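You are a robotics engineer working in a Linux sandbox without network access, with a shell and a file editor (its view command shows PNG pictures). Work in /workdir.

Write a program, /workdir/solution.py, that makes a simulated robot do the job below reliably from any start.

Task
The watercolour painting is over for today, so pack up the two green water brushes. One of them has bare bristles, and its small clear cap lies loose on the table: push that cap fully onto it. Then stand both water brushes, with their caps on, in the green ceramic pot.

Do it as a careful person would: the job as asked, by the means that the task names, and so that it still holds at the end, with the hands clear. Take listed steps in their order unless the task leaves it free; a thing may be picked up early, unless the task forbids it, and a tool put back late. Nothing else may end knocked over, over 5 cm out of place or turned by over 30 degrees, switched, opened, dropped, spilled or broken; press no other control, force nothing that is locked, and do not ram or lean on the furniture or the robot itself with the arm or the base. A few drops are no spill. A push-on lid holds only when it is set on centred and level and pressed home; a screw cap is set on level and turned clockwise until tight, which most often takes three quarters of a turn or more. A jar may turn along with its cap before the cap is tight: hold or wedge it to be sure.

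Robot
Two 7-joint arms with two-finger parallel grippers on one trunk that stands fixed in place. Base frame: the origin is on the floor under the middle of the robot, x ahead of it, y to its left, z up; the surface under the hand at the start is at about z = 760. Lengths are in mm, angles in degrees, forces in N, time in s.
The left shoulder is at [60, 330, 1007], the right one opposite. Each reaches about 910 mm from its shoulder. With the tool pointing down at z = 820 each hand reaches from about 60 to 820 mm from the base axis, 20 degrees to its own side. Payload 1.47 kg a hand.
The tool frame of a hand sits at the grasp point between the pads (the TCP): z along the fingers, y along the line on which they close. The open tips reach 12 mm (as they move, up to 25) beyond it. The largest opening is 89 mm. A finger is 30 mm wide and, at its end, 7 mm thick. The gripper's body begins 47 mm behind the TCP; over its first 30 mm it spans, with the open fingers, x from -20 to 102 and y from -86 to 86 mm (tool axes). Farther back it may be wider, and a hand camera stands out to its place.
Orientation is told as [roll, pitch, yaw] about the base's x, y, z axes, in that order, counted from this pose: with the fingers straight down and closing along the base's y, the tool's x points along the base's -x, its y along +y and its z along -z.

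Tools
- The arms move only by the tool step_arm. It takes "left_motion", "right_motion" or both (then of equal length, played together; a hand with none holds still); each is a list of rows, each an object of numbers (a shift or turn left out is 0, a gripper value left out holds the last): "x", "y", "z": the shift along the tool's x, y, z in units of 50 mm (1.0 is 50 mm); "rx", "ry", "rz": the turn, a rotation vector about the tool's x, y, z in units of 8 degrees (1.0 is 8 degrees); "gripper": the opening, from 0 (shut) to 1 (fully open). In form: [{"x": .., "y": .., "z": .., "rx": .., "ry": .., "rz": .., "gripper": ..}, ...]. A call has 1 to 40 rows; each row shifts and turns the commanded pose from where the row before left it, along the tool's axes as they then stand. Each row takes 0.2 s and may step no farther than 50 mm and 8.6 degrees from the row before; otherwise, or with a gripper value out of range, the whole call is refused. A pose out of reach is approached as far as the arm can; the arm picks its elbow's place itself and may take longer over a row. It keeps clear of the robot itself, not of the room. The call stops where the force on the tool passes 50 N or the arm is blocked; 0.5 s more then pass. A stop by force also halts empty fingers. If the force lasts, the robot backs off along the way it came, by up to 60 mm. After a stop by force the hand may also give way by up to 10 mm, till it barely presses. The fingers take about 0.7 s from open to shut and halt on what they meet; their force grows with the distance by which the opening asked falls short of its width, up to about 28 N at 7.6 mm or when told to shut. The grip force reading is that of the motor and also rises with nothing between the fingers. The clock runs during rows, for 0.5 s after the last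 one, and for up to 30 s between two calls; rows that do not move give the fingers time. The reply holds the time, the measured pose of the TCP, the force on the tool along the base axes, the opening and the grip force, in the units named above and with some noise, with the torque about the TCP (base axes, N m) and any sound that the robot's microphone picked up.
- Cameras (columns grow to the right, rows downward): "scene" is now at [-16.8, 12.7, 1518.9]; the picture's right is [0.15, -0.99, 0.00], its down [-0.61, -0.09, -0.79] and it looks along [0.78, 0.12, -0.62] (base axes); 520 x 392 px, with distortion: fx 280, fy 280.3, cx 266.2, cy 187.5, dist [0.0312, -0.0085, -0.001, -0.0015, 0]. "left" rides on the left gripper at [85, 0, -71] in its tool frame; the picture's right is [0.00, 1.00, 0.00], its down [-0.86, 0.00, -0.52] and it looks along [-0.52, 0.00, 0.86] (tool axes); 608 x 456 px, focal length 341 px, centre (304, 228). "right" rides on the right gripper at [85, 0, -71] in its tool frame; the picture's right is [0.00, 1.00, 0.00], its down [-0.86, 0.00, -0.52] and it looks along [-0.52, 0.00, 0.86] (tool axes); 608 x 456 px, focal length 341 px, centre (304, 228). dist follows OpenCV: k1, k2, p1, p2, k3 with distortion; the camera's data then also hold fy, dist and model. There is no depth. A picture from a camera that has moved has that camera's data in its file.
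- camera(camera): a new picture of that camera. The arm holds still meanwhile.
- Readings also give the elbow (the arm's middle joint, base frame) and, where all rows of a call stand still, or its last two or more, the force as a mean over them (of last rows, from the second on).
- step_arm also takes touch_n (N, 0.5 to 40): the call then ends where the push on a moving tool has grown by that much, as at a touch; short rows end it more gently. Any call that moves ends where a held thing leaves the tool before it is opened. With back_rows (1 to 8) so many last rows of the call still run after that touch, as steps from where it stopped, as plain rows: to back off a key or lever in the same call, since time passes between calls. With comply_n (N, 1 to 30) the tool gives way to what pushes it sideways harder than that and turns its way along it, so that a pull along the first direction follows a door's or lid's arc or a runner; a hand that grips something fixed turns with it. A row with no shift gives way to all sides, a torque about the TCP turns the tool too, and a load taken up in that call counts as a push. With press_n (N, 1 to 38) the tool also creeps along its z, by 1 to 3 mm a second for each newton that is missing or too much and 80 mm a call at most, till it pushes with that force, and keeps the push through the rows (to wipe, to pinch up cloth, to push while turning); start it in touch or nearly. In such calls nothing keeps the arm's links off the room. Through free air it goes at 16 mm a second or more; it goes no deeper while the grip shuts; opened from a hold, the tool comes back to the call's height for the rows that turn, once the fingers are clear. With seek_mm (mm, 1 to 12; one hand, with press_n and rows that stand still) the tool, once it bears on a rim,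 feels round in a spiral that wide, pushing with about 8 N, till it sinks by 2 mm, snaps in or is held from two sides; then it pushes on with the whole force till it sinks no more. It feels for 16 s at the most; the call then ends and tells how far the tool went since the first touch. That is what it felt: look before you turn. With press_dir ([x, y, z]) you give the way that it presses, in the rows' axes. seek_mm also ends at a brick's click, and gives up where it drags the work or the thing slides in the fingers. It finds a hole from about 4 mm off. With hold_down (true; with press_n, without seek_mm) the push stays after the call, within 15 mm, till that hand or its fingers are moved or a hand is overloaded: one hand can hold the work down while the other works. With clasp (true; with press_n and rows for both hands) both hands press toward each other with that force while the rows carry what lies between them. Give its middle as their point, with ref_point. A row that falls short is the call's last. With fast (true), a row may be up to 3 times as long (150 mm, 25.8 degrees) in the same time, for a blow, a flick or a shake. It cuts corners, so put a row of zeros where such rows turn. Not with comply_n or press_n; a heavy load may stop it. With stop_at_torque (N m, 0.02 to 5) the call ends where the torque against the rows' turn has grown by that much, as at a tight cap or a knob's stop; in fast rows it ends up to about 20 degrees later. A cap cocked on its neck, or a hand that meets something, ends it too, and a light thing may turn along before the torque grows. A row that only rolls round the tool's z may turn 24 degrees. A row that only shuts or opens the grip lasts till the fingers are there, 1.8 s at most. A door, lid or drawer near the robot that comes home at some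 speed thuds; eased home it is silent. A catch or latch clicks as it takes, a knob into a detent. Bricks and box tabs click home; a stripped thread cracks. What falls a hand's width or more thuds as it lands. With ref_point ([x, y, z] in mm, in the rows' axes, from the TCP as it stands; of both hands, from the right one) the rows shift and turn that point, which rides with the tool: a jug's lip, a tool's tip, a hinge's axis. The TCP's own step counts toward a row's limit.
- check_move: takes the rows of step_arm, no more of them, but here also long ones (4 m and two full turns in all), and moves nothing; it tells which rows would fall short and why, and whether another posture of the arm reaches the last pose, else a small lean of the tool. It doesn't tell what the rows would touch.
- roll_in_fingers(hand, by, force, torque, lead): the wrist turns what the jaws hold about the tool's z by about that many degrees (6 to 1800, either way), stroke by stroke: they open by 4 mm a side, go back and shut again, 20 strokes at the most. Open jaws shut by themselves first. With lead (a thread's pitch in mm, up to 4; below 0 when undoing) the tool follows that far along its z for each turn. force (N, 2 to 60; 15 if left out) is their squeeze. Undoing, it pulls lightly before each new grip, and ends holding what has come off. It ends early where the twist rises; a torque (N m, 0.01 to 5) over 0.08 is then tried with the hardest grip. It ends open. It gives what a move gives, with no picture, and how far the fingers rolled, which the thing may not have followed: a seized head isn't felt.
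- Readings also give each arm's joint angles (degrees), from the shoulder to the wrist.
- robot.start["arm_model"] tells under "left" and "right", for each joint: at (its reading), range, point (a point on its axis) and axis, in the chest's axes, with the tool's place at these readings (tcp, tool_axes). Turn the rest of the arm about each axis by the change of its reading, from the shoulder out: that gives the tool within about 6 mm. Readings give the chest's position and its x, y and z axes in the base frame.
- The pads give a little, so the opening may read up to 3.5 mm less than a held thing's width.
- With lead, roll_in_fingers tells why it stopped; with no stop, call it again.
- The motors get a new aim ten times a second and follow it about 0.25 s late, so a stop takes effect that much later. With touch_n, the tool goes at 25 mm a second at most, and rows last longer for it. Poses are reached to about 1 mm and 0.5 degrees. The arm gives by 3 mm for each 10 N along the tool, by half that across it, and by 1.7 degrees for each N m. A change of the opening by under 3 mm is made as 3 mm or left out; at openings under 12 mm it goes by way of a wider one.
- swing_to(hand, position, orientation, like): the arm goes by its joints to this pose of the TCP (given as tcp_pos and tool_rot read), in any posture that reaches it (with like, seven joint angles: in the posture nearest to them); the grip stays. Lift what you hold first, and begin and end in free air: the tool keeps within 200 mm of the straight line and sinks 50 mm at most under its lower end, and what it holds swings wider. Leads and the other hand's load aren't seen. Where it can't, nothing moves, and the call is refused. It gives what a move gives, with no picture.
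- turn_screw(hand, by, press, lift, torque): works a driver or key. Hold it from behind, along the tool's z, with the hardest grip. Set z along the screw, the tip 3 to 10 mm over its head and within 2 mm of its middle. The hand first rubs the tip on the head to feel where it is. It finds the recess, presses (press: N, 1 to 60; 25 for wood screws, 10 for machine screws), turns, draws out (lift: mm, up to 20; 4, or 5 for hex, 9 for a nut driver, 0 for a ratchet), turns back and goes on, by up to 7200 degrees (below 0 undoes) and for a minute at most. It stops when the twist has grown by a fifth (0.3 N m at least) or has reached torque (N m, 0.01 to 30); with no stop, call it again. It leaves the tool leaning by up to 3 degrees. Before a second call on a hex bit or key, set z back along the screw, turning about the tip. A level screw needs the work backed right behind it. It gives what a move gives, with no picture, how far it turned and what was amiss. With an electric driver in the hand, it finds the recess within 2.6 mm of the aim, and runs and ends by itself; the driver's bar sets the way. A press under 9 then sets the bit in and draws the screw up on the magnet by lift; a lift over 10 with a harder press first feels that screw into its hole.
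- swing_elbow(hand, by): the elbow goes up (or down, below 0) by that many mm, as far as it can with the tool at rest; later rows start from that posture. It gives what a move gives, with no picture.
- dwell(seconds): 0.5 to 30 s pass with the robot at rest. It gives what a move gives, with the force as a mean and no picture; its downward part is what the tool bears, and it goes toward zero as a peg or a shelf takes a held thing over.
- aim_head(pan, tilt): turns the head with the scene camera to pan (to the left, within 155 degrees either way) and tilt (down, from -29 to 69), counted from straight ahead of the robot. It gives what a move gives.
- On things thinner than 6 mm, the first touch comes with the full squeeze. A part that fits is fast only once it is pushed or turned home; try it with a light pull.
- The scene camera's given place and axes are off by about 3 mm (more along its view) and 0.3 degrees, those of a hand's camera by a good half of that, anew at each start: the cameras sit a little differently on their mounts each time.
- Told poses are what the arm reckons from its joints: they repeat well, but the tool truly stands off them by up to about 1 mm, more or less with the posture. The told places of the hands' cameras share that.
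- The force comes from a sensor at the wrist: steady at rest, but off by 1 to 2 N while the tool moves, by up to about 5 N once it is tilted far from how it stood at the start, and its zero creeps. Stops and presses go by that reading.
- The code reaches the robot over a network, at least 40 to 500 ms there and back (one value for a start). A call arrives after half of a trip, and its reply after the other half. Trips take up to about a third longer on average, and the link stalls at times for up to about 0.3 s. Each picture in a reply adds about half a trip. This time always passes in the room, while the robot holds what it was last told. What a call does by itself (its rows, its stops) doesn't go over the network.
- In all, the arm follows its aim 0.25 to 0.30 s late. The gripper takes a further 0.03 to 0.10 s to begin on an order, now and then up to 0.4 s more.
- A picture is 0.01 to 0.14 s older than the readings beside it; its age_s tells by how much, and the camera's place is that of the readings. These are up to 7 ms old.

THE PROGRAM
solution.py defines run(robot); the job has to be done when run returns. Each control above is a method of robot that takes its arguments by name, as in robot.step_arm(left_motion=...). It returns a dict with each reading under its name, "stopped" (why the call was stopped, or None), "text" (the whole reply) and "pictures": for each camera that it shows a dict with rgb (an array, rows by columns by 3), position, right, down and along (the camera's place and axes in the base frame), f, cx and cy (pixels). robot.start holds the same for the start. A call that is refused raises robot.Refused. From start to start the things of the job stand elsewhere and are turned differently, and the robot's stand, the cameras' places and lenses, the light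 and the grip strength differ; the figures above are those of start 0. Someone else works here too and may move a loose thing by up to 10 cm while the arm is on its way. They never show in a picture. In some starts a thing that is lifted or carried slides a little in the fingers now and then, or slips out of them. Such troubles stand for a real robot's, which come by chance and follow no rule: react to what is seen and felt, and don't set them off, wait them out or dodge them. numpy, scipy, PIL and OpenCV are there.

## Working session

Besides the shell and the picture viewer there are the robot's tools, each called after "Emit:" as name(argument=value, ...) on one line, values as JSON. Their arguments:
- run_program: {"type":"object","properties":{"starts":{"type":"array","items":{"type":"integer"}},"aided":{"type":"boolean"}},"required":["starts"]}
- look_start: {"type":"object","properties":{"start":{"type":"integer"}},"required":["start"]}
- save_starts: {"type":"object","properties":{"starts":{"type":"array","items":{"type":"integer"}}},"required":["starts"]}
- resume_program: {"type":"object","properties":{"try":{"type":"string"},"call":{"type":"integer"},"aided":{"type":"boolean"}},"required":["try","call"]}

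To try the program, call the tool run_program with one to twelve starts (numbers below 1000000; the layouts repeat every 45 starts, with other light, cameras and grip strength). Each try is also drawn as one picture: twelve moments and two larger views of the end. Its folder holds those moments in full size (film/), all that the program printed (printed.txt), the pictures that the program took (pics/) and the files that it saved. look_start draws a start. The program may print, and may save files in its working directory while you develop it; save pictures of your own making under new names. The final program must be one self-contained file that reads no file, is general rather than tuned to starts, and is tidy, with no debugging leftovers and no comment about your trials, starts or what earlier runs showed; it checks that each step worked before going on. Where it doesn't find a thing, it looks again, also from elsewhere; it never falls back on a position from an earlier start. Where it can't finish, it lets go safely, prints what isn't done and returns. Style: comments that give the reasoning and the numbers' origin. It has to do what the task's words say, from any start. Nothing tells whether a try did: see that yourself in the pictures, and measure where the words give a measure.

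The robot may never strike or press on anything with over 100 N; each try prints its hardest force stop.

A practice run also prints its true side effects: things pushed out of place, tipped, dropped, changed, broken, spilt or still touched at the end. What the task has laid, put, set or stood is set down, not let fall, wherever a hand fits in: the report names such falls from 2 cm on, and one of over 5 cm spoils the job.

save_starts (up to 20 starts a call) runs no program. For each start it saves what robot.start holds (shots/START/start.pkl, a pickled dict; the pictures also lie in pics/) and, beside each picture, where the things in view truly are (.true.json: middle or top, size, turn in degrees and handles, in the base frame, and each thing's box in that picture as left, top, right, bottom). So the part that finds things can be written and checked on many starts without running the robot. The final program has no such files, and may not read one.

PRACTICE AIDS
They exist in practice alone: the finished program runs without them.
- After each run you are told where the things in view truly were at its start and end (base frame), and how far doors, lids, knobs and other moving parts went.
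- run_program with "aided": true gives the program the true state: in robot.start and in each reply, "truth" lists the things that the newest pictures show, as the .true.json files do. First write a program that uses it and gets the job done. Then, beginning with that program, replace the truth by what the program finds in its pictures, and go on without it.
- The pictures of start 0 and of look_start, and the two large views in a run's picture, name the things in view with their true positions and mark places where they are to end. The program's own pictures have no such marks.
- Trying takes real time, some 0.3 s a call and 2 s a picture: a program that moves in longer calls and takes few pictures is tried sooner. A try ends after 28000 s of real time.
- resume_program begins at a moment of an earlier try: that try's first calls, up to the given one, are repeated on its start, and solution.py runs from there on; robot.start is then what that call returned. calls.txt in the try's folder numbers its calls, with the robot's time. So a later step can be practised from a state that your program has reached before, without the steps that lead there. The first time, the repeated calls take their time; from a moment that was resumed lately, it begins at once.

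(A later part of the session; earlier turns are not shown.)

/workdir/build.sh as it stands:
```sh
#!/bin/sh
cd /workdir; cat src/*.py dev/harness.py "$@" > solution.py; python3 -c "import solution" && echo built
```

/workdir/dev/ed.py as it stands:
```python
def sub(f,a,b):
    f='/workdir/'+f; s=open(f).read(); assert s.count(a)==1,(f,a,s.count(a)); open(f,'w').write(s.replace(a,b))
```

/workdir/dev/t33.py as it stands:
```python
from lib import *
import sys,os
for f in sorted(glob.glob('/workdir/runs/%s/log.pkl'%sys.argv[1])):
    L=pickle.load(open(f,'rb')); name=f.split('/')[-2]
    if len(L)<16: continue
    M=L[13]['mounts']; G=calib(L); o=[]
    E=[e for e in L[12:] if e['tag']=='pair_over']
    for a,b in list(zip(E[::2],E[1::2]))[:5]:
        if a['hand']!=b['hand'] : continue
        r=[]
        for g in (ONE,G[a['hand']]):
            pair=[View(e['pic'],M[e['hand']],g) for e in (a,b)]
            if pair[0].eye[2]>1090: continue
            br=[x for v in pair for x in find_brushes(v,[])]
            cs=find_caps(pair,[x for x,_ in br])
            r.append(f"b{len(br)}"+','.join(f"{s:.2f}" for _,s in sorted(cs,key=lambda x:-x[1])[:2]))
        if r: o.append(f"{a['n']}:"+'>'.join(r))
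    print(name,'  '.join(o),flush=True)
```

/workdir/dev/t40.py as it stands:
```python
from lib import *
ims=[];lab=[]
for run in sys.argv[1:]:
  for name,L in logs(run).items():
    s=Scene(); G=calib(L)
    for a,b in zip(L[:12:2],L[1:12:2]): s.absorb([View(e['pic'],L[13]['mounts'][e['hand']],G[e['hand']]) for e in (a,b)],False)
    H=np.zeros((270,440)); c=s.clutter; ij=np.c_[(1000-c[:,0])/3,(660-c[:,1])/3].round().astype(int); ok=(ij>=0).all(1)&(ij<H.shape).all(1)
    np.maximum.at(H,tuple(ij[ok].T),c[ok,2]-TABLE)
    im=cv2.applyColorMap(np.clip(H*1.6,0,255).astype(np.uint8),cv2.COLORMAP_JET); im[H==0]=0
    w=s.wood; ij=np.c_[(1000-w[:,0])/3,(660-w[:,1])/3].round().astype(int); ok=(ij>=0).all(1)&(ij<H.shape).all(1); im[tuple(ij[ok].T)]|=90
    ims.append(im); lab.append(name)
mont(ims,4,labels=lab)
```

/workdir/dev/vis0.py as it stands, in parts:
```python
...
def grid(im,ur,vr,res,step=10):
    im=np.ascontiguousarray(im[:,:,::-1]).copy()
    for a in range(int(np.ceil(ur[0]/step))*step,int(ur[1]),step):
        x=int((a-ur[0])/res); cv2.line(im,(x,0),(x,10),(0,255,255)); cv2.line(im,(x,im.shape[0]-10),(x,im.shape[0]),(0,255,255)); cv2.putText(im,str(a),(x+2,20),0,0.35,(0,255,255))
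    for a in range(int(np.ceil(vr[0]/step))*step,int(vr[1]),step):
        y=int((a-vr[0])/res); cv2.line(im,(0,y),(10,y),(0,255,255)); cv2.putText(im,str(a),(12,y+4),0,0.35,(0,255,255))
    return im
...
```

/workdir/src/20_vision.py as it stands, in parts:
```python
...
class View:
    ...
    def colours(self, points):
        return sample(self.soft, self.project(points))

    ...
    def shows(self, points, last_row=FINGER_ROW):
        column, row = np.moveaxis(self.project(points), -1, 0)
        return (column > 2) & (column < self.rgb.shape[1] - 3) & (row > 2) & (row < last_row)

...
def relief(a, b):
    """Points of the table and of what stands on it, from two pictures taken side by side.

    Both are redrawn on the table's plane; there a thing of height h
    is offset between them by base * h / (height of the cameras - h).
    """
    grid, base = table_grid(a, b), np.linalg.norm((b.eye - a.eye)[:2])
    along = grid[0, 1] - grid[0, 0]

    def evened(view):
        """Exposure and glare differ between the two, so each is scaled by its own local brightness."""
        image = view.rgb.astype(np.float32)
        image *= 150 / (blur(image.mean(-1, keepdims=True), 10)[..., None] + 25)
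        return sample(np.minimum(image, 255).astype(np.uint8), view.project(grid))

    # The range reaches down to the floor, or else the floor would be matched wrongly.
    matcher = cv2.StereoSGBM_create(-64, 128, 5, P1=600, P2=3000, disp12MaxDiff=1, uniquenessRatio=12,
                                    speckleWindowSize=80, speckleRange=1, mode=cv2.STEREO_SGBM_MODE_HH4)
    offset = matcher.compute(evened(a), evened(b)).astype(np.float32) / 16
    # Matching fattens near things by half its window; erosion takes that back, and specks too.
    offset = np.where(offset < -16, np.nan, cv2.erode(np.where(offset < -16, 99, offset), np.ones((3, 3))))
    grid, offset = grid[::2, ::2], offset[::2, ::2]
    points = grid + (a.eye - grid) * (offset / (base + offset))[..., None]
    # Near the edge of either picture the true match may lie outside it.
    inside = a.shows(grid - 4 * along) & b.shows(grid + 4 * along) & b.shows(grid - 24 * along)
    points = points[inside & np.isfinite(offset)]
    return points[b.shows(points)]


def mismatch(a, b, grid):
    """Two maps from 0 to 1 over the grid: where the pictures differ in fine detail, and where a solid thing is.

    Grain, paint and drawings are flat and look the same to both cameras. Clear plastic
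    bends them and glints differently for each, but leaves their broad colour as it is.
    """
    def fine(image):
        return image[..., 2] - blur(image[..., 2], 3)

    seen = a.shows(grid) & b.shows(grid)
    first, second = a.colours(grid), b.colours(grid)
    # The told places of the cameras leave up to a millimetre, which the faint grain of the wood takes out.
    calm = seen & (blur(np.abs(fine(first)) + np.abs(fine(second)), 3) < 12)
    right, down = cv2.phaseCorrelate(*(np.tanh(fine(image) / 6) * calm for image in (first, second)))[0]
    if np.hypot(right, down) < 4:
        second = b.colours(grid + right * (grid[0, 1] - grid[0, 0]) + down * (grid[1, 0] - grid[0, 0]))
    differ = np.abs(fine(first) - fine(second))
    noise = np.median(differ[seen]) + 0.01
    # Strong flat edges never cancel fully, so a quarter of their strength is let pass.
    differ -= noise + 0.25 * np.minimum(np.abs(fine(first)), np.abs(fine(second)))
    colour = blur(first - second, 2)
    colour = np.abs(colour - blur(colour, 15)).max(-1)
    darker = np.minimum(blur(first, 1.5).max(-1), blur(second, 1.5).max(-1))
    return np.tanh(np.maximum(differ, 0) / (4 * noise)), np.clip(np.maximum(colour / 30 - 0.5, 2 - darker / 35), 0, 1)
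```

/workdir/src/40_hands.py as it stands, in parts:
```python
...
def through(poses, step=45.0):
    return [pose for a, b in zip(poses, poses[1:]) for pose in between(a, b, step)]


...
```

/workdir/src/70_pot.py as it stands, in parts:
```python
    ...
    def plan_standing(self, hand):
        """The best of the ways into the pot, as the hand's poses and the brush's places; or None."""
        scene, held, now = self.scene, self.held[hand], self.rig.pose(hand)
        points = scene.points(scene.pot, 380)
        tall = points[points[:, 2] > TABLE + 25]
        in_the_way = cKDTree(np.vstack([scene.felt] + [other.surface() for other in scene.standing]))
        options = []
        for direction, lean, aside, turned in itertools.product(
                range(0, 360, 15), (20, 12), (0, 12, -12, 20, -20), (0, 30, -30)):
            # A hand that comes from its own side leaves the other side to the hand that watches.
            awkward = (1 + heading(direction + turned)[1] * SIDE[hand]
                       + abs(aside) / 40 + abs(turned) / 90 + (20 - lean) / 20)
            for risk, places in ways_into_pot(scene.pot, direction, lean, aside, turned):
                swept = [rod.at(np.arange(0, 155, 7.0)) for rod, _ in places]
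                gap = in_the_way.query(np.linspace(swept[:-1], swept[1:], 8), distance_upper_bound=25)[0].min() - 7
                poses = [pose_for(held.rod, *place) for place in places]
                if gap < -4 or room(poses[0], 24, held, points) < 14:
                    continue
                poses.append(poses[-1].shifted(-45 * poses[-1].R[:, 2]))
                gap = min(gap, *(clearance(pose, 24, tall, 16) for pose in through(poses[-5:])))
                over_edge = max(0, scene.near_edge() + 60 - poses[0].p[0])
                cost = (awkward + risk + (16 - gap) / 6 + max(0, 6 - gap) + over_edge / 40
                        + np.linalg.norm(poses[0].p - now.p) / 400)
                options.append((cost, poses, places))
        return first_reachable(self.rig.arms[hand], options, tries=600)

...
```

View /workdir/v.png

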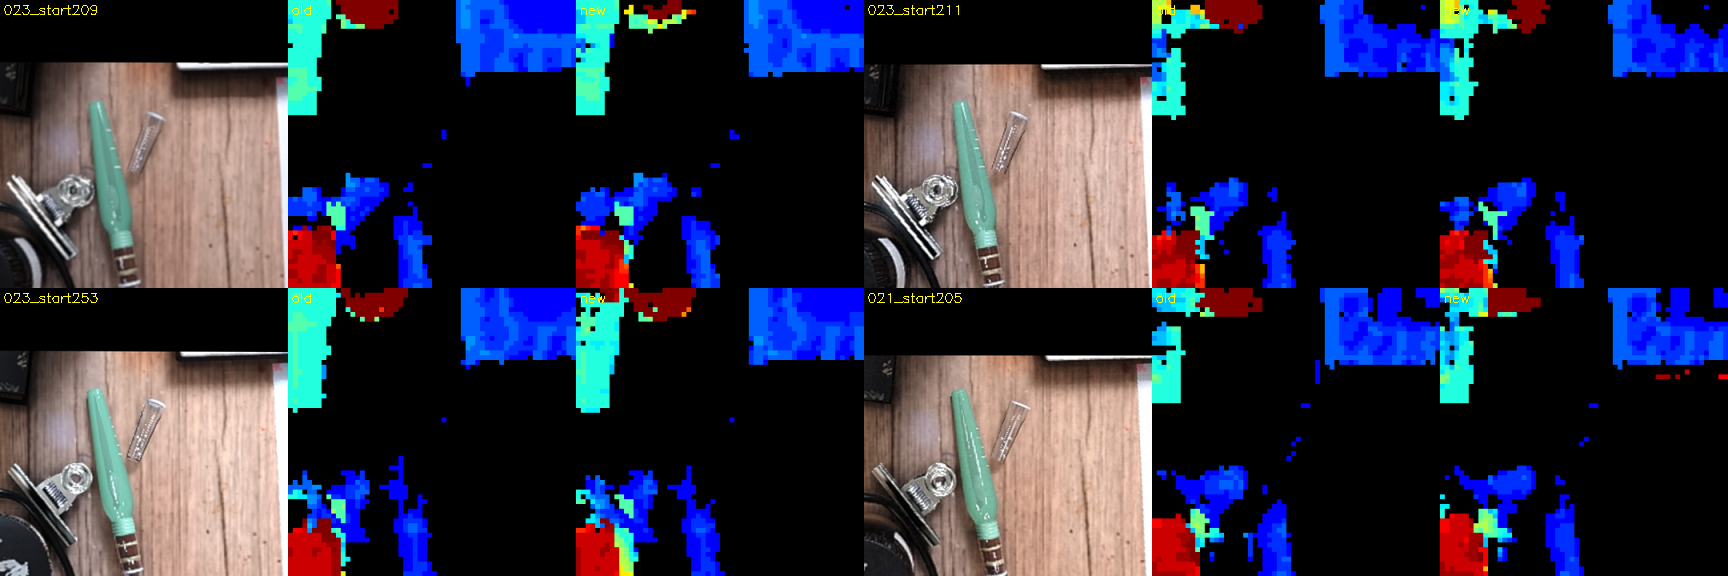

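```bash
cd /workdir/dev; python3 - <<'E'
from ed import sub
sub('src/20_vision.py','''    along = grid[0, 1] - grid[0, 0]

    def evened''','''    along, across = grid[0, 1] - grid[0, 0], grid[1, 0] - grid[0, 0]

    def evened''')
sub('src/20_vision.py','''    inside = a.shows(grid - 4 * along) & b.shows(grid + 4 * along) & b.shows(grid - 24 * along)
''','''    inside = (a.shows(grid - 4 * along) & b.shows(grid + 4 * along) & b.shows(grid - 24 * along)
              & a.shows(grid + 8 * across) & a.shows(grid - 8 * across))
''')
sub('src/20_vision.py','''        second = b.colours(grid + right * (grid[0, 1] - grid[0, 0]) + down * (grid[1, 0] - grid[0, 0]))
''','''        second = b.colours(grid + right * (grid[0, 1] - grid[0, 0]) + down * (grid[1, 0] - grid[0, 0]))
    second *= np.median(first[seen]) / np.median(second[seen])  # the exposure differs from picture to picture
''')
E
sed -i 's/for a,b in zip(L\[:12:2\],L\[1:12:2\])/for a,b in zip(L[:16:2],L[1:16:2])/' t40.py
sed -i 's/for g in (ONE,G\[a\[.hand.\]\]):/for g in (G[a["hand"]],):/' t33.py
(python3 t33.py '02[13]*' > /tmp/a.txt & python3 t40.py '023*' '021*'; wait); cat /tmp/a.txt
```

```text
021_start203 26:b21.24,0.59  30:b2  57:b21.24,0.48
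021_start204 27:b21.22,0.51  31:b2  54:b21.22,0.50
021_start205 27:b21.28,0.62  32:b20.68,0.43  56:b01.24
021_start206 26:b21.24,0.56  30:b20.42,0.37  56:b00.99,0.63
021_start207 26:b21.29,0.58  30:b20.52,0.42  53:b01.16,0.63
021_start208 26:b21.37,0.51  30:b20.68,0.37  53:b01.29,0.79  176:b20.47,0.34
023_start209 27:b21.37,0.51  31:b20.45,0.42  54:b21.28,0.51
023_start210 26:b21.21  30:b20.49,0.42  53:b21.16,0.45
023_start211 26:b21.26  30:b20.49,0.40  55:b01.33
023_start212 26:b21.28  30:b2  57:b21.32,0.67
023_start248 26:b21.24,0.61  31:b20.49,0.49  55:b01.21,0.64
023_start253 26:b21.27,0.47  30:b20.61,0.50  54:b01.34,0.51
```

View /workdir/v.png

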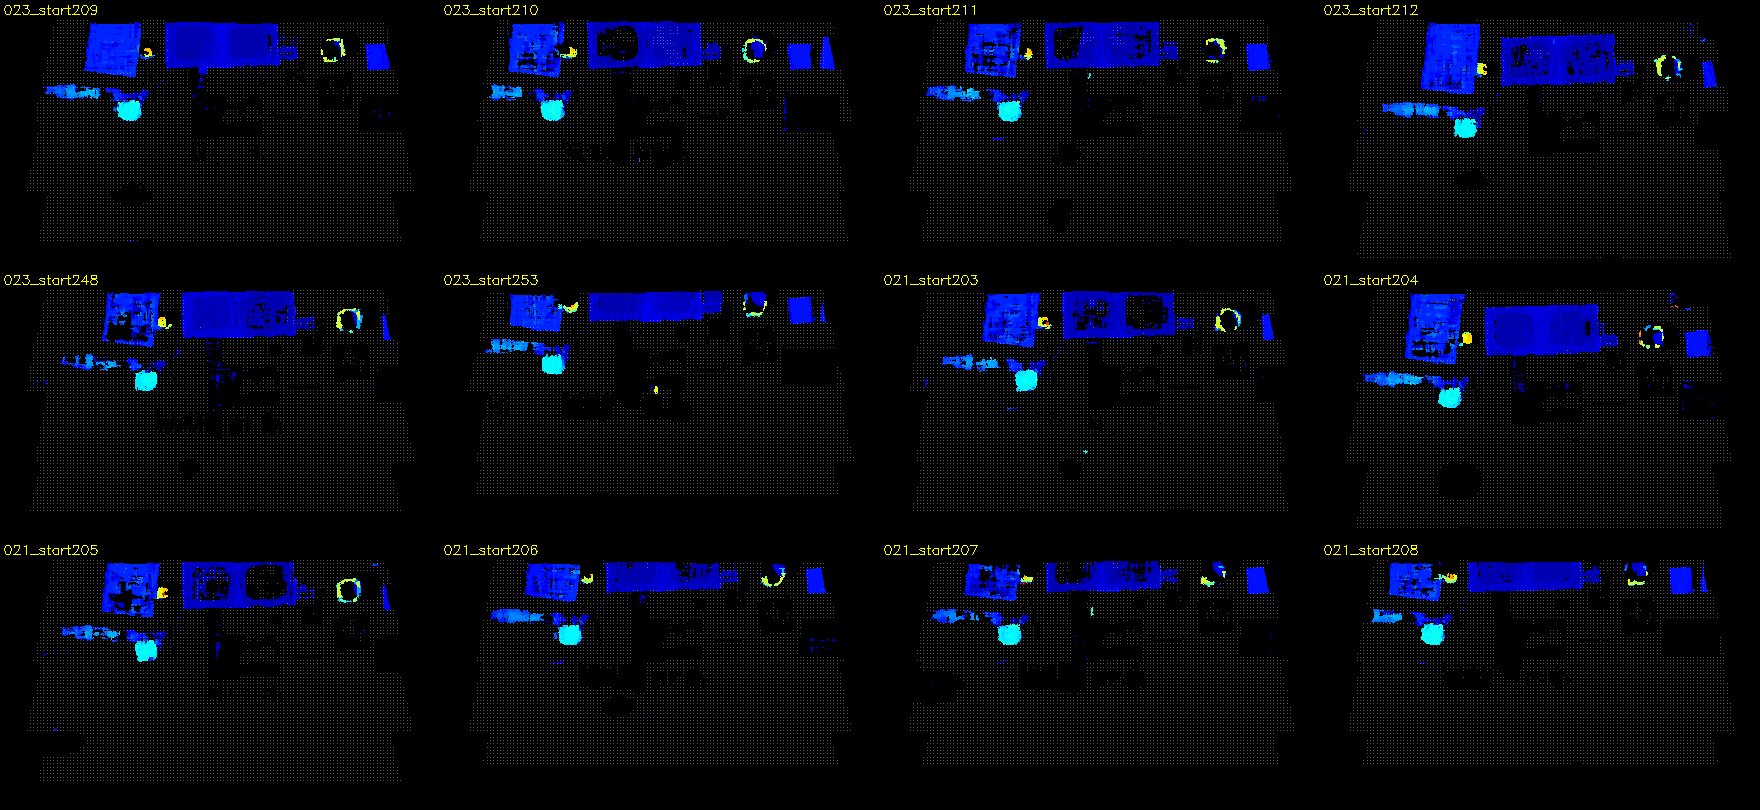

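```bash
cd /workdir/dev; python3 - <<'E'
from ed import sub
sub('src/70_pot.py','''for pose in through(poses[-5:])))''','''for pose in through(poses, 60)[::2] + poses))''')
sub('src/70_pot.py','''for pose in through(poses, 60)[::2] + poses))''','''for pose in through(poses)))''')
E
python3 t38.py 21 9; cd ..; ./build.sh
```

```text
21 [ 520. -218.] l c2.0 n9 dir-120 lean12 wait[ 415. -382.  826.] st1.6 gap15 post-106 cpu42 | r c3.4 n9 dir105 lean20 wait[491. -27. 825.] st1.0 gap8 post51 cpu13
9 [278. 157.] l c1.9 n9 dir-90 lean12 wait[299. -38. 826.] st0.6 gap15 post-76 cpu28 | l c6.6 n3 dir-165 lean12 wait[ 263.  183. 1008.] st0.3 gap16 post89 cpu21
built
```

Emit:
run_program(starts=[211,253,209], aided=true)

```text
start 211: the program ran to its end; ended at 439 s after 267 calls; force stops 0; side effects: none; picture: runs/032_start211/film.png
truly, at the start (base frame, mm): painting water brush middle [652.0, -182.0, 768.0], turned -179.0 degrees; spare water brush middle [705.0, 197.0, 768.0], turned -79.0 degrees; brush pot middle [357.0, 122.0, 810.0], turned 144.0 degrees; black gesso jar lid middle [669.0, 270.0, 814.0], turned 5.0 degrees; black gesso jar middle [669.0, 270.0, 789.0], turned 5.0 degrees; spare water brush cap middle [646.0, 185.0, 771.0], turned -79.0 degrees; heat tool switch middle [719.0, 375.0, 804.0], slid to 0.0 (shut 0.0, open 8.0); upper clip handle middle [712.0, 235.0, 770.0], turned to -0.0 degrees (shut 0.0, open 24.0); wide letter clip middle [715.0, 231.0, 764.0], turned -142.0 degrees; heat tool middle [722.0, 411.0, 782.0], turned 86.0 degrees; white art board middle [660.0, -500.0, 761.0], turned -3.0 degrees; painting water brush cap middle [750.0, 180.0, 765.0], turned -112.0 degrees; black ink pad lid middle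 [660.0, -720.0, 774.0], turned -94.0 degrees; black ink pad middle [660.0, -720.0, 767.0], turned -94.0 degrees
truly, at the end (base frame, mm): painting water brush middle [362.0, 111.0, 831.0], turned 174.0 degrees; spare water brush middle [345.0, 100.0, 839.0], turned -18.0 degrees; flat gesso brush middle [659.0, 534.0, 765.0], turned -2.0 degrees; white art board middle [660.0, -500.0, 761.0], turned -3.0 degrees; heat tool cord middle [695.0, 540.0, 767.0]; black ink pad lid middle [660.0, -720.0, 774.0], turned -94.0 degrees; black ink pad middle [660.0, -720.0, 767.0], turned -94.0 degrees; heat tool middle [722.0, 411.0, 782.0], turned 86.0 degrees; black gesso jar lid middle [669.0, 270.0, 814.0], turned 5.0 degrees; quarter sheet of kitchen paper middle [725.0, -345.0, 760.0], its own corners [[663.0, -298.0, 760.0], [678.0, -407.0, 760.0], [787.0, -392.0, 760.0], [772.0, -283.0, 760.0]], 100% lying open; black gesso jar middle [669.0, 270.0, 789.0], turned 5.0 degrees; peony rubber stamp middle [840.0, -575.0, 771.0], turned -95.0 degrees; sprig rubber stamp middle [830.0, -470.0, 771.0], turned -86.0 degrees
truly, parts that move: heat tool switch slides from 0 (shut) to 8 (open) mm: 0 at the start, 0 to 0 on the way, 0 at the end; upper clip handle turns from 0 (shut) to 24 (open) degrees: -0 at the start, -0 to -0 on the way, -0 at the end; journal cover turns from 0 (shut) to 189 (open) degrees: -0 at the start, -0 to -0 on the way, -0 at the end
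Trying again: the left arm was stopped: stopped in row 13 (left hand): the held thing left the tool; the commanded pose is now the measured one.

start 253: the program ran to its end; ended at 579 s after 366 calls; force stops 0; side effects: none; picture: runs/032_start253/film.png
truly, at the start (base frame, mm): painting water brush middle [702.0, -132.0, 768.0], turned -179.0 degrees; spare water brush middle [755.0, 247.0, 768.0], turned -79.0 degrees; black ink pad lid middle [710.0, -670.0, 774.0], turned -94.0 degrees; brush pot middle [621.0, 93.0, 810.0], turned 20.0 degrees; black ink pad middle [710.0, -670.0, 767.0], turned -94.0 degrees; white art board middle [710.0, -450.0, 761.0], turned -3.0 degrees; spare water brush cap middle [696.0, 235.0, 771.0], turned -79.0 degrees; black gesso jar lid middle [719.0, 320.0, 814.0], turned 5.0 degrees; black gesso jar middle [719.0, 320.0, 789.0], turned 5.0 degrees; stamped watercolour card middle [718.0, 41.0, 760.0], its own corners [[635.0, 137.0, 760.0], [643.0, -81.0, 760.0], [771.0, -75.0, 760.0], [844.0, 146.0, 760.0]], 100% lying open; upper clip handle middle [762.0, 285.0, 770.0], turned to -0.0 degrees (shut 0.0, open 24.0)
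truly, at the end (base frame, mm): painting water brush middle [633.0, 74.0, 837.0], turned 20.0 degrees; brush pot top [623.0, 94.0, 767.0], turned 20.0 degrees; spare water brush middle [614.0, 69.0, 840.0], turned -3.0 degrees; flat gesso brush middle [709.0, 584.0, 765.0], turned -2.0 degrees; black ink pad lid middle [710.0, -670.0, 774.0], turned -94.0 degrees; black ink pad middle [710.0, -670.0, 767.0], turned -94.0 degrees; white art board middle [710.0, -450.0, 761.0], turned -3.0 degrees; heat tool cord middle [745.0, 590.0, 767.0]; heat tool middle [772.0, 461.0, 782.0], turned 86.0 degrees; black gesso jar lid middle [719.0, 320.0, 814.0], turned 5.0 degrees; black gesso jar middle [719.0, 320.0, 789.0], turned 5.0 degrees
truly, parts that move: upper clip handle turns from 0 (shut) to 24 (open) degrees: -0 at the start, -0 to -0 on the way, -0 at the end; journal cover turns from 0 (shut) to 189 (open) degrees: -0 at the start, -0 to -0 on the way, -0 at the end; heat tool switch slides from 0 (shut) to 8 (open) mm: 0 at the start, 0 to 0 on the way, 0 at the end
Trying again: the left arm was stopped: stopped in row 2 (right hand): the held thing left the tool; the commanded pose is now the measured one.
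Trying again: the right arm was stopped: stopped in row 2 (right hand): the held thing left the tool; the commanded pose is now the measured one.
Trying again: the left arm was stopped: stopped in row 20 (left hand): the held thing left the tool; the commanded pose is now the measured one.

start 209: the program ran to its end; ended at 480 s after 299 calls; force stops 0; side effects: none; picture: runs/032_start209/film.png
truly, at the start (base frame, mm): painting water brush middle [652.0, -182.0, 768.0], turned -179.0 degrees; brush pot top [422.0, 258.0, 767.0], turned -166.0 degrees; spare water brush middle [705.0, 197.0, 768.0], turned -79.0 degrees; brush pot middle [422.0, 258.0, 810.0], turned -166.0 degrees; stamped watercolour card middle [667.0, -8.0, 760.0], its own corners [[584.0, 87.0, 760.0], [593.0, -130.0, 760.0], [722.0, -124.0, 760.0], [794.0, 96.0, 760.0]], 100% lying open; black gesso jar lid middle [669.0, 270.0, 814.0], turned 5.0 degrees; spare water brush cap middle [646.0, 185.0, 771.0], turned -79.0 degrees; black gesso jar middle [669.0, 270.0, 789.0], turned 5.0 degrees; upper clip handle middle [712.0, 235.0, 770.0], turned to -0.0 degrees (shut 0.0, open 24.0); heat tool switch middle [719.0, 375.0, 804.0], slid to 0.0 (shut 0.0, open 8.0); wide letter clip middle [715.0, 231.0, 764.0], turned -142.0 degrees; painting water brush cap middle [750.0, 180.0, 765.0], turned -112.0 degrees; black disc magnet middle [829.0, -186.0, 770.0], turned -98.0 degrees; heat tool middle [721.0, 411.0, 782.0], turned 86.0 degrees; quarter sheet of kitchen paper middle [725.0, -345.0, 760.0], its own corners [[663.0, -298.0, 760.0], [678.0, -407.0, 760.0], [787.0, -392.0, 760.0], [772.0, -283.0, 760.0]], 100% lying open
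truly, at the end (base frame, mm): painting water brush middle [429.0, 243.0, 832.0], turned -7.0 degrees; brush pot top [422.0, 258.0, 767.0], turned -166.0 degrees; spare water brush middle [410.0, 236.0, 839.0], turned 0.0 degrees; flat gesso brush middle [659.0, 534.0, 765.0], turned -2.0 degrees; white art board middle [660.0, -500.0, 761.0], turned -3.0 degrees; heat tool cord middle [695.0, 540.0, 767.0]; black ink pad lid middle [660.0, -720.0, 774.0], turned -94.0 degrees; black ink pad middle [660.0, -720.0, 767.0], turned -94.0 degrees; spare water brush cap middle [401.0, 223.0, 897.0], turned 0.0 degrees; brush pot middle [422.0, 258.0, 810.0], turned -166.0 degrees; painting water brush cap middle [414.0, 215.0, 883.0], turned 94.0 degrees; heat tool middle [721.0, 411.0, 782.0], turned 86.0 degrees; black gesso jar lid middle [669.0, 270.0, 814.0], turned 5.0 degrees; quarter sheet of kitchen paper middle [725.0, -345.0, 760.0], its own corners [[663.0, -298.0, 760.0], [678.0, -407.0, 760.0], [787.0, -392.0, 760.0], [772.0, -283.0, 760.0]], 100% lying open; black gesso jar middle [669.0, 270.0, 789.0], turned 5.0 degrees; peony rubber stamp middle [840.0, -575.0, 771.0], turned -95.0 degrees
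truly, parts that move: upper clip handle turns from 0 (shut) to 24 (open) degrees: -0 at the start, -0 to -0 on the way, -0 at the end; heat tool switch slides from 0 (shut) to 8 (open) mm: 0 at the start, 0 to 0 on the way, 0 at the end; journal cover turns from 0 (shut) to 189 (open) degrees: -0 at the start, -0 to -0 on the way, -0 at the end
Trying again: the left arm was stopped: stopped in row 13 (left hand): the held thing left the tool; the commanded pose is now the measured one.
Trying again: the left arm was stopped: stopped in row 8 (left hand): the held thing left the tool; the commanded pose is now the measured one.
```

```bash
cd /workdir; python3 dev/sum.py '032*'; grep -h "plan_standing\|watch\|put_in\|look_into\|TROUBLE" runs/032_start253/trace.txt | cut -c1-220; sed -n '/withdraw\|regrip/,$p' runs/032_start209/trace.txt | tail -42 | cut -c1-230
```

```text
032_start209 caps(1.37,0.33) caps(0.51,0.46,0.37,0.37) g0.0 g5.3! scap.81 scap.8 e0.5 h.56 e-0.8 LAY caps(1.34,0.54,0.34) g0.0 g0.0 sbare.83 sbare.79 e0.0 h.87 scap.76 scap.76 e0.4 h.92 meet897. h.92 h.85 gap-0.0 h.6 SNAP P15.7 h.68 P-4.1 h.63 LEFT THUD 
   139:TROUBLE the left arm was stopped: stopped in row 13 (left hand): the held thing left the tool; the commanded pose is now the measu
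   POT0 g1.4 scapp.62 scapp.61 e-0.2 h.71 h.64 e0.7 POT0b g0.0 scapp.65 scapp.65 e0.5 h.7 LEFT 
   193:TROUBLE the left arm was stopped: stopped in row 8 (left hand): the held thing left the tool; the commanded pose is now the measur
   POT1 g0.0 scapp.61 scapp.63 e0.7 h.65 h.64 e1.1 POT2
032_start211 caps(1.25) caps(0.48) g0.0 g5.3! scap.8 scap.81 e0.4 h.61 e-0.3 LAY caps(1.15,0.61,0.5,0.41) g0.0 g0.0 sbare.82 sbare.78 e0.2 h.88 scap.74 scap.7 e0.5 h.8 meet897. h.92 h.82 gap3.9 h.6 SNAP P23.2 h.71 P-3.2 h.62 LEFT THUD 
   138:TROUBLE the left arm was stopped: stopped in row 13 (left hand): the held thing left the tool; the commanded pose is now the measu
   POT0 g1.4 scapp.65 scapp.65 e-0.2 h.72 h.63 e0.4 POT1 g0.0 scapp.66 scapp.64 e0.3 h.72 h.65 e0.1 POT2
032_start253 caps(1.22,0.34) caps() g0.0 g5.8! scap.71 scap.7 e0.2 h.62 e-1.1 LAY caps(1.45,0.91,0.73,0.65) g0.0 g0.0 sbare.8 sbare.76 e0.9 h.86 scap.51 scap.52 e-0.2 LEFT 
   80:TROUBLE the left arm was stopped: stopped in row 2 (right hand): the held thing left the tool; the commanded pose is now the measu
   LEFT e-0.9 LAY POT0 caps(1.42,0.84,0.78,0.75) caps(0.42,0.3,0.51,0.58) g0.0 g0.0 sbare.82 sbare.8 e1.0 LEFT 
   118:TROUBLE the right arm was stopped: stopped in row 2 (right hand): the held thing left the tool; the commanded pose is now the meas
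   POT0 caps(0.46,0.49,0.49,0.45) g0.0 g0.0 sbare.81 sbare.81 e2.2 h.88 scap.51 scap.5 e-0.1 h.81 meet938. h.9 h.84 gap0.6 h.56 SNAP P18.1 h.64 P-3.7 h.56 LEFT THUD, THUD, THUD 
   211:TROUBLE the left arm was stopped: stopped in row 20 (left hand): the held thing left the tool; the commanded pose is now the measu
   POT0 g1.4 scapp.66 scapp.67 e-0.5 h.73 h.42 e2.1 POT1 g0.0 scapp.65 scapp.68 e1.2 h.71 h.71 e3.3 POT2
[80 139] TROUBLE the left arm was stopped: stopped in row 2 (right hand): the held thing left the tool; the commanded pose is now the measured one
[93 162] look_into_pot 340 [622.33  93.24 860.  ] []
[118 210] TROUBLE the right arm was stopped: stopped in row 2 (right hand): the held thing left the tool; the commanded pose is now the measured one
[124 220] look_into_pot 340 [622.19  93.49 860.  ] []
[209 343] plan_standing left cost 0.8 n9 foot [ -2.  -6. -93.] way [-0.05 -0.2   0.98] z[-0.25 -0.94 -0.21] wait [569. -92. 827.] cpu 14.5
[211 368] TROUBLE the left arm was stopped: stopped in row 20 (left hand): the held thing left the tool; the commanded pose is now the measured one
[218 378] look_into_pot 340 [622.34  93.39 860.  ] []
[240 416] plan_standing left cost 1.3 n9 foot [ -2.  -6. -93.] way [-0.05 -0.2   0.98] z[-0.25 -0.93 -0.25] wait [569. -97. 827.] cpu 15.5
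[245 454] watch left [ 676. -252. 1036.] cpu 4.2
[250 469] put_in left 
[258 484] look_into_pot 380 [623.19  92.21 860.  ] ['capped brush [620.5  88.5 770. ] [-0.08 -0.26  0.96]']
[270 504] plan_standing right cost 6.1 n8 foot [ 19.   8. -93.] way [ 0.05 -0.2   0.98] z[ 0.7  -0.67 -0.23] wait [685. -93. 892.] cpu 22.4
[274 544] watch right [ 363.   27. 1071.]
[279 558] put_in right 
[286 573] look_into_pot 380 [623.16  91.76 860.  ] ['capped brush [640.5 105.4 770. ] [-0.1  -0.42  0.9 ]', 'capped brush [620.8  86.3 770. ] [-0.09 -0.23  0.97]']
[154 268] plan_grasp left capped brush cost 1.4 proper True [127.8   1.6  24.3] z[-0.05  0.24 -0.97]
[157 276] sight left capped brush [778.2 210.9 764.4] [-0.98 -0.19  0.05] [0.62]
[159 278] sight left capped brush [778.8 211.  764.4] [-0.98 -0.19  0.05] [0.61]
[161 282] feel_down left early -0.2
[165 285] check_hold left capped brush c[54.   0.3 20.5] w[-1.   -0.01 -0.05] 13.3 true[53.3  0.3 20.9][-1.   -0.   -0.05] [0.71, 0.61]
[165 285] plan_standing left cost 1.2 n9 foot [ -2.  -6. -93.] way [-0.05 -0.2   0.98] z[-0.25 -0.93 -0.26] wait [372.  70. 828.] cpu 23.7
[165 285] way left [653. 182. 834.] [653. 182. 834.] [513. 126. 884.] [372.  70. 933.] [372.  70. 828.] cpu 0.2
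[169 325] park right 
[169 325] watch left [ 606.  -10. 1036.]
[170 325] check_hold left capped brush c[52.9  0.2 21.7] w[-1.   -0.01 -0.04] 13.3 true[53.4  0.3 21. ][-1.   -0.01 -0.06] [0.64]
[173 338] feel_down left early 0.7
[173 338] put_in left 
[181 352] look_into_pot 380 [423.84 257.26 860.  ] ['bare brush [422.4 257.4 770. ] [-0.07 -0.31  0.95]']
[181 352] plan_grasp left capped brush cost 0.0 proper True [127.8  -0.   20.6] z[ 0.  0. -1.]
[184 358] sight left capped brush [542.   67.6 764.4] [-0.98 -0.21  0.05] [0.65]
[186 360] sight left capped brush [542.1  68.  764.4] [-0.98 -0.21  0.05] [0.65]
[188 364] feel_down left early 0.5
[192 367] check_hold left capped brush c[53.8 -0.3 18.1] w[-1.    0.01 -0.06] 13.3 true[53.  -0.1 18.5][-1.    0.03 -0.05] [0.7, 0.6]
[192 367] plan_standing left cost 2.4 n9 foot [ 20.  17. -93.] way [-0.   -0.34  0.94] z[-0.52 -0.78 -0.34] wait [452.  62. 823.] cpu 10.5
[192 367] way left [417.  42. 832.] [417.  42. 832.] [434.  52. 862.] [452.  62. 893.] [452.  62. 823.] cpu 0.0
[193 380] STOP stopped in row 8 (left hand): the held thing left the tool; the commanded pose is now the measured one
[193 380] TROUBLE the left arm was stopped: stopped in row 8 (left hand): the held thing left the tool; the commanded pose is now the measured one
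[194 381] empty_hands 
[200 390] look_into_pot 340 [423.61 257.52 860.  ] ['capped brush [421.9 256.9 770. ] [-0.06 -0.29  0.95]']
[204 396] inspect 380 0.82 [456.  98. 843.] ['capped brush [497.  123.5 764.4] [-0.72 -0.69  0.05]']
[208 402] inspect [442.  70. 768.] ['capped brush [497.5 122.9 764.4] [-0.72 -0.69  0.05]']
[208 402] plan_grasp left capped brush cost 0.0 proper True [127.8  -0.   20.6] z[ 0.  0. -1.]
[211 408] sight left capped brush [497.8 123.3 764.4] [-0.72 -0.69  0.05] [0.61]
[214 411] sight left capped brush [497.9 123.6 764.4] [-0.72 -0.69  0.05] [0.63]
[216 414] feel_down left early 0.7
[220 418] check_hold left capped brush c[53.2 -0.2 18. ] w[-1.    0.01 -0.05] 13.3 true[52.5 -0.6 17.9][-1.    0.04 -0.05] [0.65, 0.57]
[220 418] plan_standing left cost 2.5 n9 foot [ 20.   3. -93.] way [ 0.   -0.21  0.98] z[-0.51 -0.83 -0.23] wait [450.  64. 823.] cpu 9.0
[220 418] way left [406.  35. 831.] [406.  35. 831.] [428.  50. 862.] [450.  64. 893.] [450.  64. 823.] cpu 0.0
[224 447] park right 
[224 447] watch left [ 185.   45. 1037.]
[225 447] check_hold left capped brush c[51.7 -0.6 19.9] w[-1.    0.   -0.05] 12.7 true[52.1 -0.2 17.4][-1.   -0.   -0.06] [0.64]
[228 460] feel_down left early 1.1
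[228 460] put_in left 
[236 474] look_into_pot 380 [423.19 256.94 860.  ] ['capped brush [447.9 279.2 770. ] [-0.25 -0.48  0.84]', 'capped brush [416.8 253.8 770. ] [-0.1  -0.23  0.97]']
[236 474] empty_hands 
[237 480] park left 
[237 480] park right 
```

View /workdir/runs/032_start253/film.png

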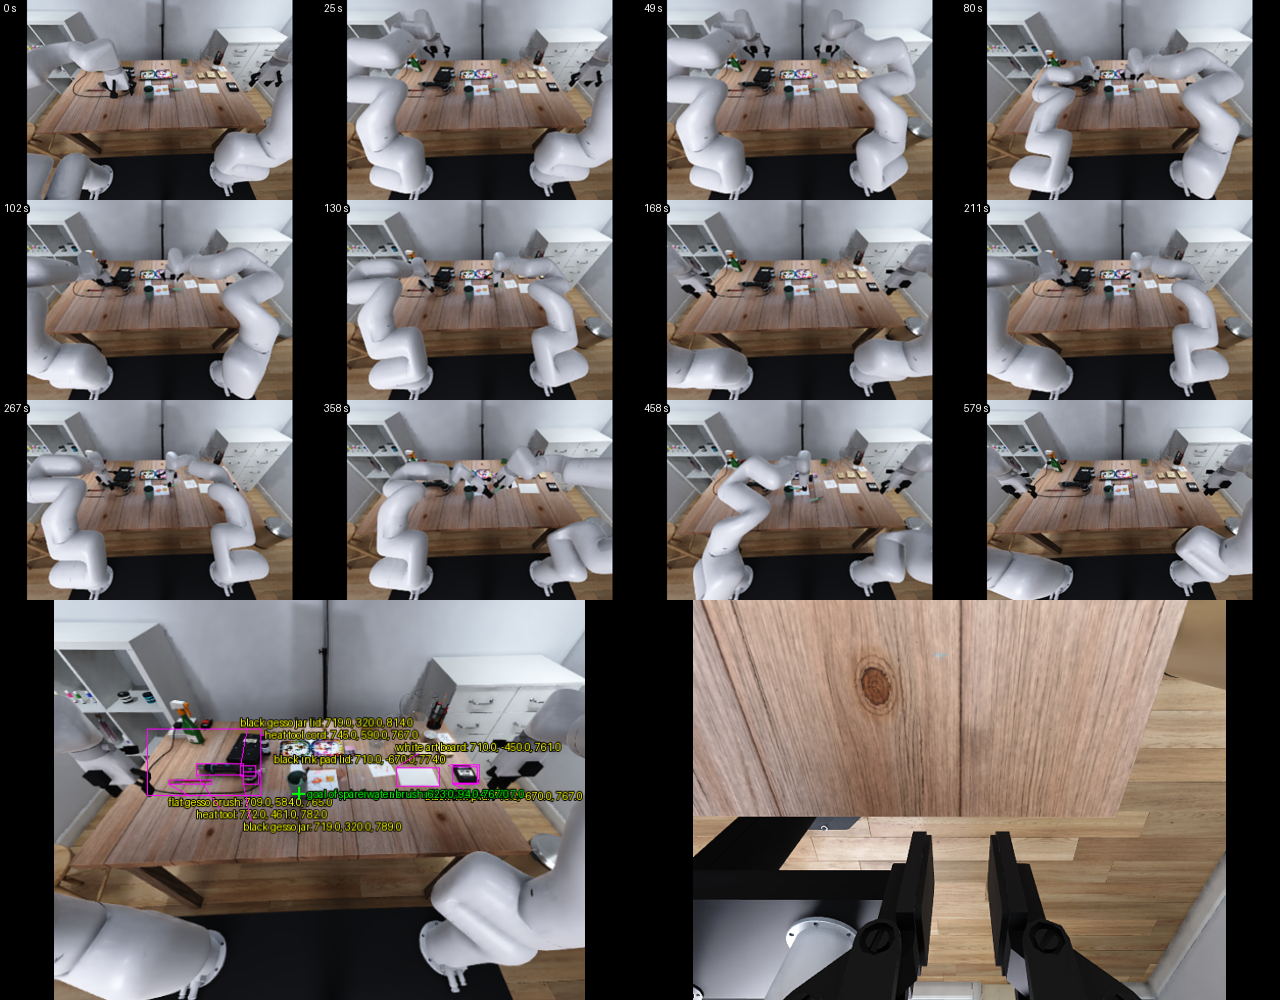

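```bash
cd /workdir; for s in 209 211 253; do grep -B8 -A1 "HEARD.*thud" runs/032_start$s/trace.txt | cut -c1-220; echo; done; grep -c . runs/032_start209/calls.txt; grep -n "left the tool" runs/032_start209/calls.txt | cut -c1-300; for r in 023_start209 023_start211 023_start253 021_start204 023_start212; do python3 dev/sum.py $r; done
```

```text
[124 203] press -3.6 -4.1 seq -2/0.8 -4/0.7 F[4.11 1.17 0.48]
[127 206] press 0 0.3 seq -3/0.8 1/0.7 0/0.8 F[-0.25  4.44 -1.61]
[130 208] check_hold right bare brush c[ 6.7 -0.2 18.3] w[ 1.   -0.01  0.07] 19.2 true[ 6.7 -0.6 17.9][ 1.   -0.02  0.02] [0.63]
[135 215] regrip right left 128 w 12.7
[137 217] plan_standing left cost 0.8 n9 foot [ -2.  -6. -93.] way [-0.05 -0.2   0.98] z[-0.25 -0.94 -0.21] wait [371.  70. 827.] cpu 19.5
[138 242] park right 
[138 242] way left [504.  19. 881.] [504.  19. 881.] [438.  45. 889.] [371.  70. 897.] [371.  70. 827.] cpu 0.1
[139 245] STOP stopped in row 13 (left hand): the held thing left the tool; the commanded pose is now the measured one
[139 245] HEARD thud
[139 245] TROUBLE the left arm was stopped: stopped in row 13 (left hand): the held thing left the tool; the commanded pose is now the measured one

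[126 193] press -3.6 -3.2 seq -3/0.6 F[ 3.25  1.34 -0.01]
[128 195] press 0 0.2 seq -2/0.6 0/0.5 F[-0.16  3.17 -1.87]
[131 196] check_hold right bare brush c[ 8.9  0.1 17.4] w[1.   0.01 0.01] 19.2 true[ 8.7 -0.1 17.6][ 1.    0.01 -0.03] [0.62]
[134 201] regrip right left 128 w 13.2
[136 203] plan_standing left cost 1.6 n9 foot [  0.  -6. -93.] way [ 0.   -0.21  0.98] z[-0.51 -0.84 -0.18] wait [366. -74. 825.] cpu 26.3
[137 235] park right 
[137 235] way left [501.  21. 884.] [501.  21. 884.] [433. -27. 907.] [366. -74. 930.] [366. -74. 825.] cpu 0.1
[138 238] STOP stopped in row 13 (left hand): the held thing left the tool; the commanded pose is now the measured one
[138 238] HEARD thud
[138 238] TROUBLE the left arm was stopped: stopped in row 13 (left hand): the held thing left the tool; the commanded pose is now the measured one

[199 333] press -3.6 -3.7 seq -2/0.2 -4/0.2 F[3.67 1.83 0.23]
[201 335] press 0 0.1 seq -1/-0.1 0/-0.1 F[-0.07  3.37  0.22]
[204 336] check_hold right bare brush c[ 7.6 -1.3 18.6] w[ 1.   -0.06  0.02] 19.2 true[ 8.1 -0.2 18.4][ 1.   -0.04 -0.01] [0.56]
[207 341] regrip right left 128 w 12.4
[209 343] plan_standing left cost 0.8 n9 foot [ -2.  -6. -93.] way [-0.05 -0.2   0.98] z[-0.25 -0.94 -0.21] wait [569. -92. 827.] cpu 14.5
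[210 363] park right 
[210 363] way left [498. -62. 923.] [498. -62. 923.] [534. -77. 945.] [569. -92. 967.] [569. -92. 827.] cpu 0.1
[211 368] STOP stopped in row 20 (left hand): the held thing left the tool; the commanded pose is now the measured one
[211 368] HEARD thud, thud, thud
[211 368] TROUBLE the left arm was stopped: stopped in row 20 (left hand): the held thing left the tool; the commanded pose is now the measured one

299
023_start209 caps(1.3) caps(0.32,0.37,0.45,0.28) g0.0 g5.1! scap.81 scap.8 e0.6 h.82 e4.0 LAY caps(1.26,0.63,0.32,0.26) g0.0 g0.0 sbare.82 sbare.82 e0.0 h.88 scap.67 scap.7 e0.7 h.0 meet896. LEFT 
   86:TROUBLE the right arm was stopped: stopped in row 7 (right hand): the held thing left the tool; the commanded pose is now the meas
   e3.4 LAY POT0 caps(1.48,0.9,0.8,0.73) caps(0.55,0.63,0.47,0.34) g1.2 g0.0 sbare.67 sbare.68 e1.3 h.81 scap.63 scap.57 e0.5 h.92 meet937. h.89 h.86 gap1.3 h.56 SNAP P16.5 h.67 P-3.3 h.62 h.47 e1.6 POT1 g1.4 scapp.62 scapp.62 e-0.1 h.7 LEFT THUD, THUD 
   227:TROUBLE the left arm was stopped: stopped in row 5 (left hand): the held thing left the tool; the commanded pose is now the measur
   POT1 g0.0 scapp.62 scapp.65 e0.7 h.71 h.49 e0.7 POT2
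023_start211 caps(1.25) caps(0.48,0.36,0.38,0.39) g0.0 g5.2! scap.81 scap.81 e0.5 h.78 e3.4 LAY caps(1.23) g0.0 g0.0 sbare.8 sbare.79 e0.3 h.86 scap.8 scap.76 e0.3 h.95 meet987. LEFT THUD 
   87:TROUBLE the right arm was stopped: stopped in row 9 (right hand): the held thing left the tool; the commanded pose is now the meas
   e2.9 LAY POT0 caps(1.34,0.67,0.59,0.62) caps(0.36,0.42) g0.5 g4.0! scap.7 scap.7 e0.6 h.69 e19.3 LAY caps(1.31,0.61,0.31,0.29) g0.5 g4.0! scap.77 scap.74 e0.5 h.93 e3.3 LAY caps(1.28,0.53,0.32,0.47) g0.5 g0.0 sbare.7 sbare.73 e0.2 h.76 scap.62 scap.47 e0.5 h.86 meet989. LEFT THUD 
   181:TROUBLE the left arm was stopped: stopped in row 7 (left hand): the held thing left the tool; the commanded pose is now the measur
   e3.4 LAY caps(0.46,0.39,0.28,0.32) POT0 caps() POT0 caps(0.45) POT0 caps(0.43,0.33,0.36,0.3) POT0 caps() POT0 caps(0.4,0.4,0.36,0.35) POT0 caps(0.39) POT0 caps(0.37,0.34) POT0 caps(0.39,0.57,0.36,0.36) POT0 caps(0.42,0.37) POT0 caps(0.37,0.44,0.32) POT0 caps(0.34) POT0 caps(0.36,0.32,0.31,0.29) POT0 caps(0.37,0.37,0.3,0.32) POT0 caps(0.36,0.36,0.37,0.38) POT0 caps(0.33,0.33) POT0 caps(0.29) POT0 caps(0.35) POT0 caps(0.38,0.33,0.34,0.42) POT0 caps(0.39,0.38,0.29) POT0 caps(0.41,0.33,0.31) POT0 caps(0.39,0.4,0.35,0.4) POT0 caps(0.42,0.3,0.3) POT0
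023_start253 caps(1.3,0.31,0.46) caps(0.5,0.62) g0.0 g5.7! scap.72 scap.7 e-0.1 h.86 e4.0 LAY caps(1.34,0.47,0.51,0.44) g0.0 g0.0 sbare.82 sbare.77 e0.8 h.87 scap.5 scap.52 e-0.1 h.75 meet987. h.97 h.81 
   87:TROUBLE the cap has shifted in the fingers
   e26.6 LAY LEFT POT0 caps(1.24,0.4,0.61,0.4) caps(0.81,0.41,0.28,0.28) g0.0 g0.0 sbare.74 sbare.75 e0.9 h.87 scap.58 scap.52 e-0.0 h.79 meet937. h.85 h.85 
   145:TROUBLE the cap has shifted in the fingers
   e15.4 LAY e3.6 LAY caps(1.29,0.51,0.4,0.33) caps(0.44,0.35,0.48) g0.0 g0.0 sbare.81 sbare.79 e0.8 h.88 scap.59 scap.47 e-0.1 h.82 meet938. LEFT 
   197:TROUBLE the left arm was stopped: stopped in row 7 (left hand): the held thing left the tool; the commanded pose is now the measur
   e3.7 LAY caps(0.41,0.39,0.38,0.36) caps(1.05,0.4,0.43,0.36) g0.0 g0.0 sbare.79 sbare.79 e0.7 h.9 scap.44 scap.42 e-0.1 h.97 meet938. h.98 h.84 
   245:TROUBLE the cap has shifted in the fingers
   e1.1 LAY e3.6 LAY caps(1.23,0.54,0.38,0.49) caps(0.33,0.28,0.31,0.32) g0.0 g0.0 sbare.8 sbare.81 e0.7 h.9 scap.51 scap.51 e-0.2 h.69 meet937. h.85 h.83 gap-1.1 h.5 SNAP P18.5 h.67 P-3.2 h.57 h.51 e1.9 POT1 g1.2 scapp.66 scapp.69 e-0.4 h.74 h.59 e-0.4 POT2
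021_start204 caps(1.2) caps() g0.0 g4.7! scap.75 scap.71 e0.5 h.71 e3.7 LAY caps(1.23,0.53,0.46) g0.0 g0.0 sbare.85 sbare.83 e0.4 h.91 scap.53 scap.61 e0.5 h.75 meet937. LEFT THUD 
   87:TROUBLE the left arm was stopped: stopped in row 32 (left hand): the held thing left the tool; the commanded pose is now the measu
   LEFT THUD POT0 caps(0.38,0.39,0.32,0.31) caps(0.67,0.74,0.55,0.43) g3.4! g0.0 sbare.79 sbare.76 e1.4 h.88 e3.5 LAY caps(0.32) g0.0 g0.0 sbare.85 sbare.84 e0.5 h.91 LEFT 
   150:TROUBLE the right arm was stopped: stopped in row 5 (right hand): the held thing left the tool; the commanded pose is now the meas
   POT0 caps(0.31) g4.0! g0.0 sbare.73 sbare.7 e0.4 h.61 LEFT THUD, THUD 
   179:TROUBLE the right arm was stopped: stopped in row 8 (right hand): the held thing left the tool; the commanded pose is now the meas
   POT0 caps(0.4,0.54,0.67,0.66) g0.0 g0.0 sbare.82 sbare.81 e0.3 h.86 scap.58 scap.55 e1.2 
   216:TROUBLE the fingers missed the cap
   e3.7 LAY caps() caps(0.39,0.37,0.44,0.3) caps(0.54,0.54,0.48,0.47) caps(0.97,0.59) g0.0 g11.4 sbare.81 sbare.82 e0.4 h.88 scap.51 scap.37 e1.4 h.87 meet897. h.97 h.83 gap1.2 h.63 SNAP P14.8 h.7 P-3.3 h.65 h.52 e1.4 POT1 g1.4 scapp.61 scapp.63 e-0.3 h.73 h.6 e0.8 POT2
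023_start212 caps(1.29,0.46) caps() g0.0 g4.6! scap.82 scap.81 e-0.8 h.61 e3.4 LAY caps(1.29,0.68,0.61,0.8) g0.0 g0.0 sbare.82 sbare.76 e0.1 h.87 LEFT 
   75:TROUBLE the right arm was stopped: stopped in row 5 (right hand): the held thing left the tool; the commanded pose is now the meas
   POT0 caps() g0.0 g0.0 sbare.81 sbare.8 e0.1 h.85 scap.83 scap.82 e-0.7 h.8 meet896. h.95 h.83 gap0.8 h.48 SNAP P15.4 h.66 P-3.6 h.54 h.5 e2.0 POT1 g1.4 scapp.59 scapp.62 e-1.1 h.69 LEFT 
   195:TROUBLE the left arm was stopped: stopped in row 4 (left hand): the held thing left the tool; the commanded pose is now the measur
   POT1 g3.8! scapp.67 scapp.64 e-1.0 h.67 e3.2 LAY g0.0 scapp.6 scapp.56 e-0.6 h.65 h.46 e0.6 POT2
```

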